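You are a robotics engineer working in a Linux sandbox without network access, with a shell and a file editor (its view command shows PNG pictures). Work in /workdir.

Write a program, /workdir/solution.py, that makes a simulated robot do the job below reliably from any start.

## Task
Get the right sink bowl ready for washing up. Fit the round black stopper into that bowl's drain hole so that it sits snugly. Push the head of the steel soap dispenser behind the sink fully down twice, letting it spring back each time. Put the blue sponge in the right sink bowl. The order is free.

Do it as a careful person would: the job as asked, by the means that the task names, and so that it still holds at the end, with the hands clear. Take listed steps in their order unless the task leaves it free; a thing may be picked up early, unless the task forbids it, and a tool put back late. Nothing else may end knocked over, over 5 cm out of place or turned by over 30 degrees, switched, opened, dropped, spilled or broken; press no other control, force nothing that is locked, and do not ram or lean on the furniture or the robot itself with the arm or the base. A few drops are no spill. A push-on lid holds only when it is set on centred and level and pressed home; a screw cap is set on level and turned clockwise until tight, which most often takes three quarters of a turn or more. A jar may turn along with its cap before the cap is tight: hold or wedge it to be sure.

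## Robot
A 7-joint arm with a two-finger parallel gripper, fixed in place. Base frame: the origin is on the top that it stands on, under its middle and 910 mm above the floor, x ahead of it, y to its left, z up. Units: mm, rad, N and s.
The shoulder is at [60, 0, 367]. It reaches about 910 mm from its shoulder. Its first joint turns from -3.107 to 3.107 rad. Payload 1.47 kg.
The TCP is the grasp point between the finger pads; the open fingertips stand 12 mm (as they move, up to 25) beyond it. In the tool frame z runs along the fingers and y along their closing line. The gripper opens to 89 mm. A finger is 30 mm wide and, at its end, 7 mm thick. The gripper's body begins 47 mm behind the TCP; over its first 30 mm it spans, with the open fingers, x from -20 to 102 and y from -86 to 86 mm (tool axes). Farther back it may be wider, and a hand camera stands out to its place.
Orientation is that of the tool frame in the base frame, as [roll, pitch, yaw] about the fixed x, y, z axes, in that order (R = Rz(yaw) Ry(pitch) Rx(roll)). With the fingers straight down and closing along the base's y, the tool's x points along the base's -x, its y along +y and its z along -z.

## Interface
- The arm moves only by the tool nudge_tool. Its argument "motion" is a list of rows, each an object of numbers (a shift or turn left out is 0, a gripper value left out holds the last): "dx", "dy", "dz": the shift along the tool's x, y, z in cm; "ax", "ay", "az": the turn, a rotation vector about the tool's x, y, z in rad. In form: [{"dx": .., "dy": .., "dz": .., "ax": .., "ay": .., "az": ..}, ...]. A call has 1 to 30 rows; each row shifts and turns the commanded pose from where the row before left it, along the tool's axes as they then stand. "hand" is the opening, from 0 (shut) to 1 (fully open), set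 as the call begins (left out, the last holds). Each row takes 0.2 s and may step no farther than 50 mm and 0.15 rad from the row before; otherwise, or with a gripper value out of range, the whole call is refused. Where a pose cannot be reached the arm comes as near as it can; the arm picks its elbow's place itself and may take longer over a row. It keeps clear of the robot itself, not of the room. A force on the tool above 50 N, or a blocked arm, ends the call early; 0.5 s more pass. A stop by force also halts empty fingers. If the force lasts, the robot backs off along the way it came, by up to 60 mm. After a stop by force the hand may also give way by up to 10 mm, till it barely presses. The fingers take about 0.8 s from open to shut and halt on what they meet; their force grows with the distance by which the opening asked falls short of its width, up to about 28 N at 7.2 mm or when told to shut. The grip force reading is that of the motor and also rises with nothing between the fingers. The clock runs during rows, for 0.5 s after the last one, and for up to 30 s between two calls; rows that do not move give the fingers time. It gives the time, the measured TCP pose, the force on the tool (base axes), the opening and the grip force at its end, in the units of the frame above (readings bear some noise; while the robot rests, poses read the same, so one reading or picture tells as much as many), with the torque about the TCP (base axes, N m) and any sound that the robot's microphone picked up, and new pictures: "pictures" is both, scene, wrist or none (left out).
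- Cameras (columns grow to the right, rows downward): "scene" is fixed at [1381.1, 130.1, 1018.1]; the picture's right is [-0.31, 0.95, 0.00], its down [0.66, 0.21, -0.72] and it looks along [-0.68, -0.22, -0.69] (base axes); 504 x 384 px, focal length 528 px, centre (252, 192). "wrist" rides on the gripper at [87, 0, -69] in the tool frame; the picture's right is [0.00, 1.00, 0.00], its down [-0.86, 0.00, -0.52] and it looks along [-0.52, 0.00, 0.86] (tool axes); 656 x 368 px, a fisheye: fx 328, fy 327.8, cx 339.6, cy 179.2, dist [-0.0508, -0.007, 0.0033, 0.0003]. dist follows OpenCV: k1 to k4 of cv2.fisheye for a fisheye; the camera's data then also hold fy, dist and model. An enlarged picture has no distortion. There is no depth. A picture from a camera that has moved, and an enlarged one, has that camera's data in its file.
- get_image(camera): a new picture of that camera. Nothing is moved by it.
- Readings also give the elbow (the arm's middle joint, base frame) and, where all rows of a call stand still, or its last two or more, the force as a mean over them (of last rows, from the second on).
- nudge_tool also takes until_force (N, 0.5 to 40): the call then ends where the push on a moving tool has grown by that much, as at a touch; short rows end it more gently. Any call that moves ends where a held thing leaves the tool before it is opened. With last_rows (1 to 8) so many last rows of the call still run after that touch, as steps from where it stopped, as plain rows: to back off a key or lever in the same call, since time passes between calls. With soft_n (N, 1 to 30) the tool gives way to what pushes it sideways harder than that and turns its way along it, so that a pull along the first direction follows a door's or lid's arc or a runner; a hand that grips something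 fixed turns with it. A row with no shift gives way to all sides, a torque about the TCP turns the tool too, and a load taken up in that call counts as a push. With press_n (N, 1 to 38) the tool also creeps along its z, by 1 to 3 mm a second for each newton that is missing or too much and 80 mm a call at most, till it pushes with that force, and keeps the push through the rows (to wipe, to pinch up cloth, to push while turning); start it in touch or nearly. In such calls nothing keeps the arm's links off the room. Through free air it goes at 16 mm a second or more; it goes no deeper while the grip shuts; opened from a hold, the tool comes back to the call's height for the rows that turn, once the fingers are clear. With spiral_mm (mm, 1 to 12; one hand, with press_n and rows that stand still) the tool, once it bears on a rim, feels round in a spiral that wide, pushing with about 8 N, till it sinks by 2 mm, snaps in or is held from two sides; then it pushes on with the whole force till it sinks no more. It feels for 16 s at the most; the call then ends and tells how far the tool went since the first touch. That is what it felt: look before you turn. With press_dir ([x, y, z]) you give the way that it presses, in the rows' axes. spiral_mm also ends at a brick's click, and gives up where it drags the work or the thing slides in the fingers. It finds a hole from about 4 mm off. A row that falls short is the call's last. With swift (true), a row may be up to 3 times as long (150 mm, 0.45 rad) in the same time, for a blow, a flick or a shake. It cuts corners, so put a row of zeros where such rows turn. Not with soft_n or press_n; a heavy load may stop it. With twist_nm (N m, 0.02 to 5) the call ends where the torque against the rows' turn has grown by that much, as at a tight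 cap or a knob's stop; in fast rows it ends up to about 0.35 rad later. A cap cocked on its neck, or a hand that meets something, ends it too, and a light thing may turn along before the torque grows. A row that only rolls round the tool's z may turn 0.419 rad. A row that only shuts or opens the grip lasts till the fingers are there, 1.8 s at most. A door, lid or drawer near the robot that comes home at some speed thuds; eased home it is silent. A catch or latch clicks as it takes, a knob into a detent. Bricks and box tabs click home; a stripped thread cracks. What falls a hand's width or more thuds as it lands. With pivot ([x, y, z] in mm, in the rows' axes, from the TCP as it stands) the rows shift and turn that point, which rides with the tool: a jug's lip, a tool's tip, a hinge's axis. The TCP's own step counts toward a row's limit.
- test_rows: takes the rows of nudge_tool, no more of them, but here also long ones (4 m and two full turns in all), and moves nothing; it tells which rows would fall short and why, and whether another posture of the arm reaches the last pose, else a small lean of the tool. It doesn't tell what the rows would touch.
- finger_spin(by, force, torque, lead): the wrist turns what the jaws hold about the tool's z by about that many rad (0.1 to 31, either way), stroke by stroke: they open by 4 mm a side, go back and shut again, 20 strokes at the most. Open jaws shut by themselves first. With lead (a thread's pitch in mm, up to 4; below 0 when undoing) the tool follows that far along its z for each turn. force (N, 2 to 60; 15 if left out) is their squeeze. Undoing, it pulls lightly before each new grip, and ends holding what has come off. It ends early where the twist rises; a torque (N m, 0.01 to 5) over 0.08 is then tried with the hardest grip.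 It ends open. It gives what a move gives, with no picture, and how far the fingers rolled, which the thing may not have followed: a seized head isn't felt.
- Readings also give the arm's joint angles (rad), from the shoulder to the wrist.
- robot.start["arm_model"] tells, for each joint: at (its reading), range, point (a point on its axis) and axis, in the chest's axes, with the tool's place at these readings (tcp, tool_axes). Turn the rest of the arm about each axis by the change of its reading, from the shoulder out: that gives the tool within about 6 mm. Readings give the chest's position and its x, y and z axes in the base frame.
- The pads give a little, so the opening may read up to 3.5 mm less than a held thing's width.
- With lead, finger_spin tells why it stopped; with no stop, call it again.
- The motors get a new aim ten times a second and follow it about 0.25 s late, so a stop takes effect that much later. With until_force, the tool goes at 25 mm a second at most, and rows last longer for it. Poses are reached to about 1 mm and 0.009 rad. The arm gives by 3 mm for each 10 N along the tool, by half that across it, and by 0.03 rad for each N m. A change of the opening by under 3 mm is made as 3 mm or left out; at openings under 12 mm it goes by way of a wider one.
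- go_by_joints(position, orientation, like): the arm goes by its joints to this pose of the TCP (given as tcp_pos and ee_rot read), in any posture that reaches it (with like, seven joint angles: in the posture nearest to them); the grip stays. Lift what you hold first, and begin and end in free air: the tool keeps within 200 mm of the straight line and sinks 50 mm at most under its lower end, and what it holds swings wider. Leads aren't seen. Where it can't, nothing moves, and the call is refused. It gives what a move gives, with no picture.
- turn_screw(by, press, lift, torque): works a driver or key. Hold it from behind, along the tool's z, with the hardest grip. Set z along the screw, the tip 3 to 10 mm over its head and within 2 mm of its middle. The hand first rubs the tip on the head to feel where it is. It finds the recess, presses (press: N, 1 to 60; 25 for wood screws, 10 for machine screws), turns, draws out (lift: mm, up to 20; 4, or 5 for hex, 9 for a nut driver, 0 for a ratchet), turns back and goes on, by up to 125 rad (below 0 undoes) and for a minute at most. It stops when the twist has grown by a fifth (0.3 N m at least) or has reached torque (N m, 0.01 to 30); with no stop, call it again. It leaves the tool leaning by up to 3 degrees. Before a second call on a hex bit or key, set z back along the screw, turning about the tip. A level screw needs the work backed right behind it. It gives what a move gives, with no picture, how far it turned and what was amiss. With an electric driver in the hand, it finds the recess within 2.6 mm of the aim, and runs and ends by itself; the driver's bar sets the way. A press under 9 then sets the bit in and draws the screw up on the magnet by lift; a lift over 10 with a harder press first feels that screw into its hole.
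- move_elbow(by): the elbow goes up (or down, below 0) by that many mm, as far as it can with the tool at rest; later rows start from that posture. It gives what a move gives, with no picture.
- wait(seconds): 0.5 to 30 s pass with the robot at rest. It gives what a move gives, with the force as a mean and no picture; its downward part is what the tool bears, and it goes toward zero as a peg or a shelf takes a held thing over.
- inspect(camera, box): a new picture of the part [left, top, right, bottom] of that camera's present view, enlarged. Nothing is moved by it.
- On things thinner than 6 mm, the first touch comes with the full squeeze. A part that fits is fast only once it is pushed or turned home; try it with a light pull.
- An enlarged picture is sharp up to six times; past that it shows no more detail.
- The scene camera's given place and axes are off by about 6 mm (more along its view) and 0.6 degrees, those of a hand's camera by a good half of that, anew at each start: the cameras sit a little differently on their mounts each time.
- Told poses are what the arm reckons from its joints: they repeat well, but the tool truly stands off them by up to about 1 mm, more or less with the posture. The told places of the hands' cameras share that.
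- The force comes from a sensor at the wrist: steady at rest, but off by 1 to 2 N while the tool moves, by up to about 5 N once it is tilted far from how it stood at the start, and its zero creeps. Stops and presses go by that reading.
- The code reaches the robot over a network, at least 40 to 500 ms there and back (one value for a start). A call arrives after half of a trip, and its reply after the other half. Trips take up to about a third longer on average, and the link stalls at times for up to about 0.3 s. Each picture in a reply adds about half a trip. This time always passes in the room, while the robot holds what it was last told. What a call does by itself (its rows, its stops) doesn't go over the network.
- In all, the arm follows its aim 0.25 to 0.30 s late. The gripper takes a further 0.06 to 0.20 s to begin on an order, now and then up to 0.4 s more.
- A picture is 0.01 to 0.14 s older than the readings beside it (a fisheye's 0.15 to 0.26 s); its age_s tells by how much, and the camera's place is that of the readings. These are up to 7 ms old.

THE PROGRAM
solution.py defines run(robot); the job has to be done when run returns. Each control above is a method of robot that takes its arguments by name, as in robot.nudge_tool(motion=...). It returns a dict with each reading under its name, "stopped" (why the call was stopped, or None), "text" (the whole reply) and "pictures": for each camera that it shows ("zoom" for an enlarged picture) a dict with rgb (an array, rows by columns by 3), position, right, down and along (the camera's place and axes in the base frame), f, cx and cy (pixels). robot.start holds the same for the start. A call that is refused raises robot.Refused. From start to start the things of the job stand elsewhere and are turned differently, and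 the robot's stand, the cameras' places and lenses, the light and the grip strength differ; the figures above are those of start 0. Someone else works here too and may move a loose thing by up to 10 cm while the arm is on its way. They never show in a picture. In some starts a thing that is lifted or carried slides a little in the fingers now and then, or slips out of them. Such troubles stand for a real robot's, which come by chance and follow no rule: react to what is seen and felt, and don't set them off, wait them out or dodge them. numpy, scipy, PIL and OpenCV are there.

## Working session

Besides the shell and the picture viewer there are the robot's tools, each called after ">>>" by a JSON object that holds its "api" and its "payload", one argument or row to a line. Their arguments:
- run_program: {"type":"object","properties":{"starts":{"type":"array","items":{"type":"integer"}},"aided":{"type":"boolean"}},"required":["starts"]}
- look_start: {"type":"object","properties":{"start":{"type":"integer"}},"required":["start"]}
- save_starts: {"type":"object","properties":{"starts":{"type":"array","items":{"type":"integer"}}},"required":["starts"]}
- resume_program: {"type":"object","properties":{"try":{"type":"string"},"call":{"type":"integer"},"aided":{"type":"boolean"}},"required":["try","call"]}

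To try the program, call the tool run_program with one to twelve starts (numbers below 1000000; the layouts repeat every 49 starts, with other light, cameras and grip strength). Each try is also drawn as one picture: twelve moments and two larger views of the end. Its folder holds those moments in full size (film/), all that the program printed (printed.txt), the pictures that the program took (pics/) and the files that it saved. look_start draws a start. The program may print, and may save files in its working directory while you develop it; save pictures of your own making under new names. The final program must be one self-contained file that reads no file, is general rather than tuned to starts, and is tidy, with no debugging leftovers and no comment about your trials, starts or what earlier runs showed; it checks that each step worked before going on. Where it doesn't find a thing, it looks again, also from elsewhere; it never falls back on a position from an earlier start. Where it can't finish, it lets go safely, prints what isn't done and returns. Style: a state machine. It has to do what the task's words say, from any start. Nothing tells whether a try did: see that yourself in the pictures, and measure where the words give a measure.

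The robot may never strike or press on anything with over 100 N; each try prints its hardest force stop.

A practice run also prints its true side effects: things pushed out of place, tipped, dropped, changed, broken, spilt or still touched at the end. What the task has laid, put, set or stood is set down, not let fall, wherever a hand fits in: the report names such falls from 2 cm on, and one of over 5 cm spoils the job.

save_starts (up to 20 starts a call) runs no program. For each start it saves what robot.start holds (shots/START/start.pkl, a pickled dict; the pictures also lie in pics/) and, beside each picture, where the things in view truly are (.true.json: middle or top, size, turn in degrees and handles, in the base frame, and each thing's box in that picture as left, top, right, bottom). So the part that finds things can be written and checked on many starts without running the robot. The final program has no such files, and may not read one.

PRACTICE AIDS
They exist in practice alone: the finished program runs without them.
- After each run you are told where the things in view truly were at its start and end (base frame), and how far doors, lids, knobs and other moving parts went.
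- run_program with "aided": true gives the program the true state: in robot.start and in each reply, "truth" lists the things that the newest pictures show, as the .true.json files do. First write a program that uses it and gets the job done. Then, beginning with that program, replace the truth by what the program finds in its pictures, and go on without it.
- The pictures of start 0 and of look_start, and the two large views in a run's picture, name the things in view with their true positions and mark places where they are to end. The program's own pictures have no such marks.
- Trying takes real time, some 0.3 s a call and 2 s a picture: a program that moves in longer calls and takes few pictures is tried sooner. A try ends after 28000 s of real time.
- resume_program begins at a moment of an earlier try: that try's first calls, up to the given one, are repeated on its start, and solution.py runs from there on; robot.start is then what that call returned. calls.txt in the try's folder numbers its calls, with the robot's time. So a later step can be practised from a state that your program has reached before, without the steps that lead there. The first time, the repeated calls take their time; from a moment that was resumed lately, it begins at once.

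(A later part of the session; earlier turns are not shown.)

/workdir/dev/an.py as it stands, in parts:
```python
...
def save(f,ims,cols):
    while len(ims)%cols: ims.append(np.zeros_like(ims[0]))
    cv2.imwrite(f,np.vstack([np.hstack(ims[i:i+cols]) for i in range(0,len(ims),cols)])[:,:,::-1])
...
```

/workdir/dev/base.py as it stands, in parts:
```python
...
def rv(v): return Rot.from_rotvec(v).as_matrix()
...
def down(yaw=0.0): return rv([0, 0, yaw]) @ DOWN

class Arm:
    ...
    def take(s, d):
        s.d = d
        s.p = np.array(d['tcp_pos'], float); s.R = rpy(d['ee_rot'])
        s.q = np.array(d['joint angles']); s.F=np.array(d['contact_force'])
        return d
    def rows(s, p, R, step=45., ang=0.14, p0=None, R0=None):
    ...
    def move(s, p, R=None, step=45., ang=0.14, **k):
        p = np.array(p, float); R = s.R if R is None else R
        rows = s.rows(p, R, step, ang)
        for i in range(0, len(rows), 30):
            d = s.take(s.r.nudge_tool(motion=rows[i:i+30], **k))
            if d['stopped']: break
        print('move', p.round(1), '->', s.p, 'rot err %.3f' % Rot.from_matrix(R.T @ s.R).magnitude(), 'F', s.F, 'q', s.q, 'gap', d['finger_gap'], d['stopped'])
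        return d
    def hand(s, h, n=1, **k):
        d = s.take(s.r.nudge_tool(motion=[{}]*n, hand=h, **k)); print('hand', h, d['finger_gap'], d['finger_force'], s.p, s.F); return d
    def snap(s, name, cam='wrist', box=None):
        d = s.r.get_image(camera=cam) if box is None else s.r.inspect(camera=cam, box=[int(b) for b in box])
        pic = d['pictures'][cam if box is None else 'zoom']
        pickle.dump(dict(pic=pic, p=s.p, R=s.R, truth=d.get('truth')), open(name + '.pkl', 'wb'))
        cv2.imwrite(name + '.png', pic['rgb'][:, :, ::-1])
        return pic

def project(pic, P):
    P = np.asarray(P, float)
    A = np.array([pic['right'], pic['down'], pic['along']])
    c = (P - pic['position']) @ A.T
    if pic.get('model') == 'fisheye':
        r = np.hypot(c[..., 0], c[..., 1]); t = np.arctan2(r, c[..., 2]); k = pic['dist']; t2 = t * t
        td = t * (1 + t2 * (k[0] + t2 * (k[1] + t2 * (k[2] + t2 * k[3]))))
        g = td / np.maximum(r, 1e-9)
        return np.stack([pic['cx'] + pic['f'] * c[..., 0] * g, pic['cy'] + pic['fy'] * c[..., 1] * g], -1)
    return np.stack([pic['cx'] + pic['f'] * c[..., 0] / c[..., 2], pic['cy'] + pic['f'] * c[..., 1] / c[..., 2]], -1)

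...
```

View /tmp/a.png

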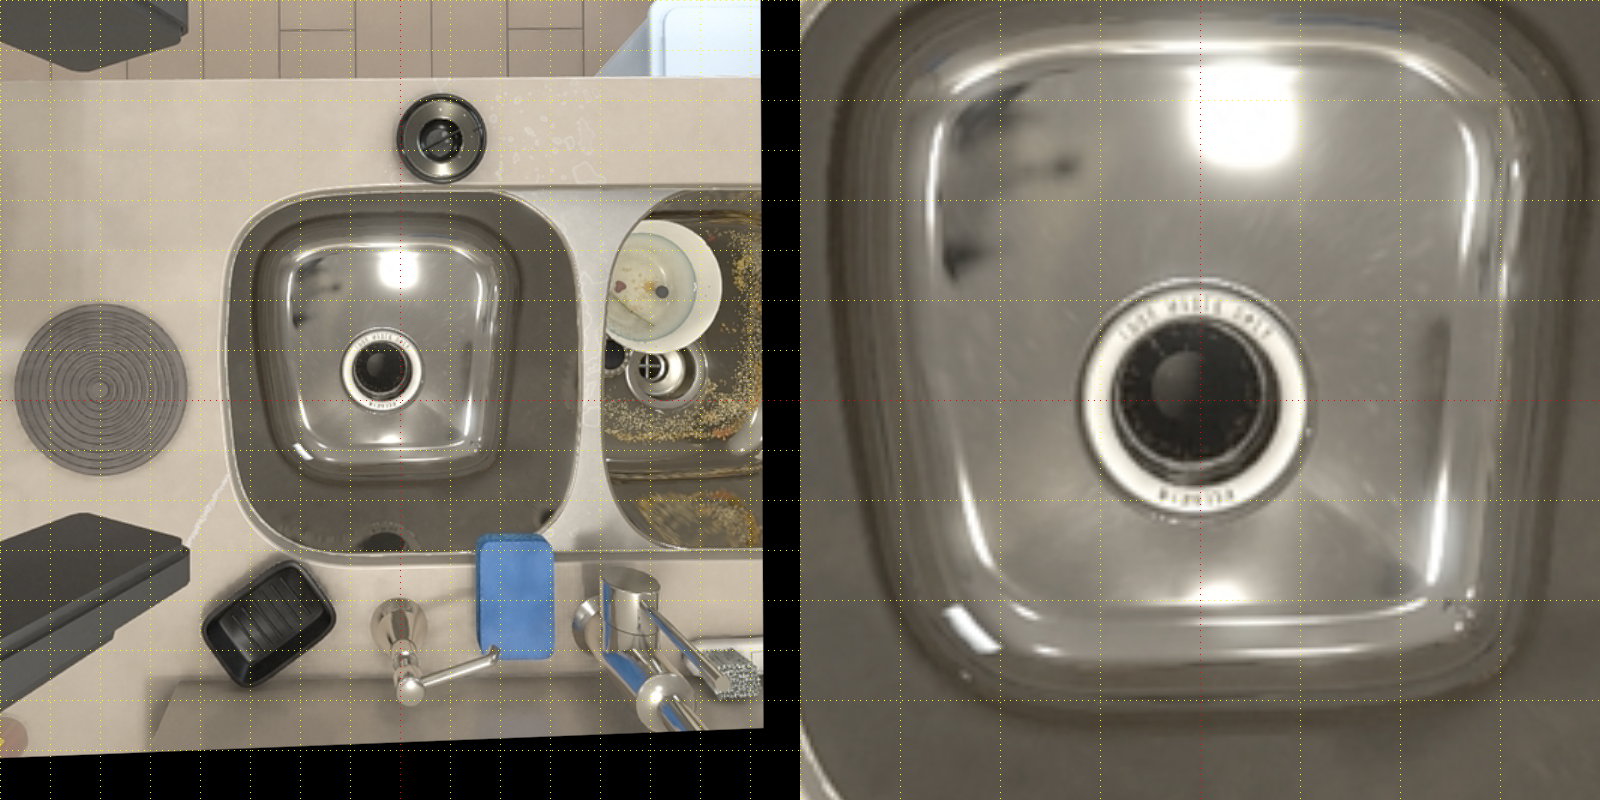

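View /tmp/b.png

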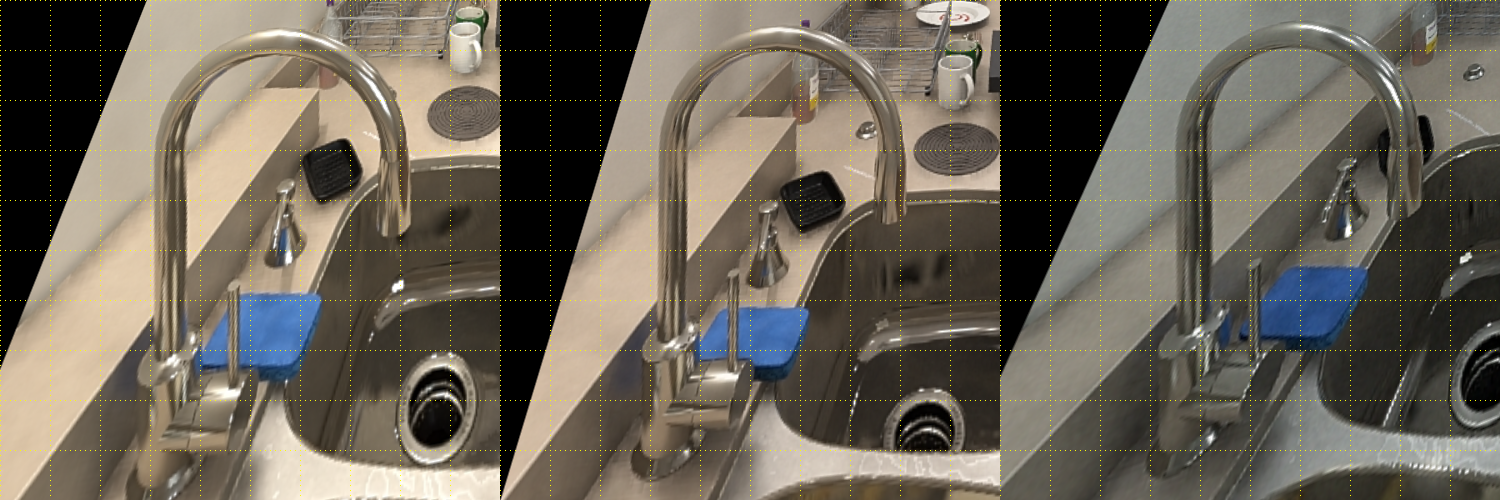

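```bash
cd /workdir; cat >> dev/base.py <<'E'

def canon(a, p, R):
    az = np.arctan2(p[1], p[0]-60); psi = np.arctan2(R[1,0], R[0,0]) - az; psi=(psi+np.pi)%(2*np.pi)-np.pi
    return a.take(a.r.go_by_joints(position=[float(x) for x in p], orientation=[float(x) for x in Rot.from_matrix(R).as_euler('xyz')], like=[az, 0, 0, 1.9, 0, 1.3, -psi]))
def zoom(a, name, P, r, cam='wrist'):
    pic = a.snap(name, cam)
    u = project(pic, P); h = r * pic['f'] / np.linalg.norm(P - pic['position'])
    H,W=pic['rgb'].shape[:2]; return a.snap(name + '_z', cam, [max(0,u[0]-h), max(0,u[1]-h), min(W,u[0]+h), min(H,u[1]+h)])
def span(p, R):
    v = np.array(p) - 246.6*R[:,2] - [60,0,367]; h = v@R[:,2]
    return np.hypot(np.linalg.norm(v - h*R[:,2]) - 76, h)
E
cat > dev/e5.py <<'E'
def run(robot):
    a = Arm(robot)
    c = robot.start['pictures']['scene']
    canon(a, [420,-100,250], down(np.pi))
    z = np.array(c['down']); r=np.array(c['right']); al=np.array(c['along'])
    p = c['position'] + 800*al + 130*z
    for i,(x,h) in enumerate([(-al,1),(-al,0.7),(-al,0),(-r,1)]):
        R = np.stack([x, np.cross(z,x), z],1); u,_,v=np.linalg.svd(R); R=u@v
        a.move(p, R, hand=h); a.hand(h,3); zoom(a,'g%d'%i, p-z*110, 170, 'scene')
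    a.move([500,-100,200], down(np.pi)); 
    for k in range(3): a.hand(1,2)
    for k in range(6):
        a.take(robot.nudge_tool(motion=[{'dx':0.03}])); print(a.p, a.d['ee_rot'])
    for k in range(3):
        tgt=np.array([500+20*k,-100-30*k,200-15*k])
        for j in range(4): a.move(tgt, down(np.pi))
    for name,R,z in (('vert',down(np.pi),30),('vert',down(np.pi/2),30),('vert',down(np.pi),-205),('lean',rv([0,-.4,0])@down(np.pi),30),('lean',rv([0,-.4,0])@down(np.pi/2),30)):
        for x in range(670 if z<0 else 760 if name=='vert' else 840,900,6):
            p=np.array([x,60.,z]); d=robot.test_rows(motion=a.rows(p,R))
            if 'short' in d['text'] and 'no row' not in d['text'].lower() or x in (760,): print(name,z,x,span(p,R).round(1),d['text'][:330], list(d))
            if span(p,R)>656: break
E
cat dev/base.py dev/e5.py > solution.py
```

```text
(no output)
```

>>> {"api": "run_program", "payload": {
  "starts": [6]
}}

```text
start 6: the program ran to its end; ended at 57 s after 68 calls; force stops 0; side effects: none; picture: runs/010_start6/film.png
truly, at the start (base frame, mm): sink stopper middle [563.0, 54.0, 9.0], turned -63.0 degrees; disposer mouth top [521.0, -202.0, -238.0], turned -180.0 degrees; soap pump middle [535.0, -420.0, 81.0], slid to -0.0 (shut 0.0, open 14.0); scrub sponge middle [631.0, -392.0, 10.0]; right sink bowl top [527.0, -175.0, -224.0], turned -180.0 degrees
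truly, at the end (base frame, mm): sink stopper middle [563.0, 54.0, 9.0], turned -63.0 degrees; disposer mouth top [521.0, -202.0, -238.0], turned -180.0 degrees; soap pump middle [535.0, -420.0, 81.0], slid to -0.0 (shut 0.0, open 14.0); scrub sponge middle [631.0, -392.0, 10.0]; right sink bowl top [527.0, -175.0, -224.0], turned -180.0 degrees; tap lever middle [723.0, -366.0, 122.0], turned to 0.0 degrees (shut 0.0, open 30.0); tap spout middle [723.0, -332.0, 315.0], turned to 0.0 degrees (shut -50.0, open 50.0); soap pump collar middle [519.0, -426.0, 49.0], turned to 0.0 degrees (shut 0.0, open 70.0); tap heat knob middle [723.0, -374.0, 50.0], turned to 0.0 degrees (shut 0.0, open 60.0); soap dish middle [393.0, -412.0, 10.0], turned -180.0 degrees; round trivet middle [227.0, -188.0, 3.0], turned -180.0 degrees
truly, parts that move: soap pump slides from 0 (shut) to 14 (open) mm: -0 at the start, -0 to -0 on the way, -0 at the end; tap spout turns from -50 (shut) to 50 (open) degrees: 0 at the start, 0 to 0 on the way, 0 at the end; soap pump collar turns from 0 (shut) to 70 (open) degrees: 0 at the start, 0 to 0 on the way, 0 at the end; tap lever turns from 0 (shut) to 30 (open) degrees: 0 at the start, 0 to 0 on the way, 0 at the end; disposer button slides from 0 (shut) to 6 (open) mm: -0 at the start, -0 to -0 on the way, -0 at the end; tap heat knob turns from 0 (shut) to 60 (open) degrees: 0 at the start, 0 to 0 on the way, 0 at the end
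170.] -> [ 539.1 -160.6  170. ] rot err 0.005 F [0.1 0.2 0. ] q [ 0.086  0.374 -0.428  2.086  0.239  0.728 -0.496] gap 88.8 None
move [ 540. -160.  170.] -> [ 541. -160.  170.] rot err 0.006 F [0.1 0.  0. ] q [ 0.096  0.377 -0.433  2.08   0.229  0.728 -0.475] gap 88.8 None
move [ 540. -160.  170.] -> [ 539.4 -159.6  169.9] rot err 0.007 F [0.1 0.  0. ] q [ 0.087  0.374 -0.426  2.086  0.237  0.726 -0.494] gap 88.8 None
vert 30 760 633.1 every row is in reach ['stopped', 'text', 'every row is in reach', 'pictures']
vert 30 784 656.7 would fall short: row 8 (row 8: the arm is stretched; short by 10.0 mm and 0.0 rad; no clear posture reaches the last pose from here; it does with the tool turned by [0.0, -0.262, 0.0] rad about the base axes) ['stopped', 'text', 'would fall short', 'pictures']
vert 30 760 633.1 every row is in reach ['stopped', 'text', 'every row is in reach', 'pictures']
vert 30 784 656.7 would fall short: row 12 (row 12: the arm is stretched; short by 11.0 mm and 0.052 rad; no clear posture reaches the last pose from here; it does with the tool turned by [0.0, -0.262, 0.0] rad about the base axes) ['stopped', 'text', 'would fall short', 'pictures']
vert -205 700 653.6 would fall short: row 11 (row 11: the arm is stretched; short by 6.0 mm and 0.0 rad; no clear posture reaches the last pose from here; it does with the tool turned by [0.0, -0.524, 0.0] rad about the base axes) ['stopped', 'text', 'would fall short', 'pictures']
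vert -205 706 658.8 would fall short: row 11 (row 11: the arm is stretched; short by 13.0 mm and 0.0 rad; no clear posture reaches the last pose from here) ['stopped', 'text', 'would fall short', 'pictures']
lean 30 864 655.4 would fall short: row 10 (row 10: the arm is stretched; short by 10.0 mm and 0.0 rad; no clear posture reaches the last pose from here) ['stopped', 'text', 'would fall short', 'pictures']
lean 30 870 661.3 would fall short: row 10 (row 10: the arm is stretched; short by 18.0 mm and 0.017 rad; no clear posture reaches the last pose from here) ['stopped', 'text', 'would fall short', 'pictures']
lean 30 864 655.4 would fall short: row 12 (row 12: the arm is stretched; short by 10.0 mm and 0.035 rad; no clear posture reaches the last pose from here) ['stopped', 'text', 'would fall short', 'pictures']
lean 30 870 661.3 would fall short: row 12 (row 12: the arm is stretched; short by 18.0 mm and 0.07 rad; no clear posture reaches the last pose from here) ['stopped', 'text', 'would fall short', 'pictures']
```

```bash
cd /workdir/runs/010_start6; sed -n 9,30p printed.txt | cut -c1-75; python3 - <<'E'
import sys; sys.path.insert(0,'/workdir/dev')
from an import *
ims=[]
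for i in range(4):
    d=pickle.load(open(f'g{i}_z.pkl','rb')); R=d['R']; ax=R[:,1] if i<3 else R[:,0]
    U,W=np.meshgrid(np.arange(-140,140,.6),np.arange(-300,40,.6))
    uv=project(d['pic'],d['p']+U[...,None]*ax+W[...,None]*R[:,2]).astype(np.float32)
    im=cv2.remap(d['pic']['rgb'],uv[...,0]-.5,uv[...,1]-.5,cv2.INTER_LINEAR)
    for u in range(-120,140,20): im[::6,int((u+140)/.6)]=(255,255,0) if u else (255,0,0)
    for w in range(-280,40,20): im[int((w+300)/.6),::6]=(255,255,0) if w else (255,0,0)
    ims.append(im)
save('/tmp/a.png',ims,4)
E
```

```text
move [ 500. -100.  200.] -> [ 500.5 -101.2  200.1] rot err 0.002 F [ 0.2  0
hand 1 88.8 0.0 [ 500.4 -100.9  199.8] [-0.1  0.2 -0.1]
hand 1 88.8 0.1 [ 500.4 -100.9  199.8] [ 0.   0.2 -0.1]
hand 1 88.8 0.0 [ 500.4 -100.9  199.8] [ 0.1  0.2 -0.1]
[ 500.4 -100.9  199.8] [-3.14, 0.0, -0.002]
[501.  -99.9 199.8] [-3.14, 0.0, -0.002]
[ 500.9 -100.   199.8] [-3.14, 0.0, -0.002]
[ 502.  -100.5  199.6] [-3.14, 0.0, -0.002]
[ 501.9 -100.4  199.6] [-3.14, 0.0, -0.002]
[ 501.9 -100.4  199.6] [-3.14, 0.0, -0.002]
move [ 500. -100.  200.] -> [ 500.4 -100.   199.6] rot err 0.003 F [0.  0.2
move [ 500. -100.  200.] -> [499.8 -99.3 200.3] rot err 0.006 F [0.1 0.4 0.
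move [ 500. -100.  200.] -> [500.  -99.8 199.9] rot err 0.005 F [0.1 0.3 0.
move [ 500. -100.  200.] -> [ 499.5 -101.2  199.8] rot err 0.006 F [0.  0.1
move [ 520. -130.  185.] -> [ 521.3 -129.4  185.3] rot err 0.006 F [0.1 0.2
move [ 520. -130.  185.] -> [ 519.4 -130.2  184.9] rot err 0.005 F [ 0.   0
move [ 520. -130.  185.] -> [ 519.4 -130.1  184.9] rot err 0.006 F [0.1 0.2
move [ 520. -130.  185.] -> [ 520.4 -130.5  185.1] rot err 0.006 F [ 0.1  0
move [ 540. -160.  170.] -> [ 540.3 -159.1  170.5] rot err 0.005 F [ 0.5 -0
move [ 540. -160.  170.] -> [ 539.1 -160.6  170. ] rot err 0.005 F [0.1 0.2
move [ 540. -160.  170.] -> [ 541. -160.  170.] rot err 0.006 F [0.1 0.  0.
move [ 540. -160.  170.] -> [ 539.4 -159.6  169.9] rot err 0.007 F [0.1 0. 
```

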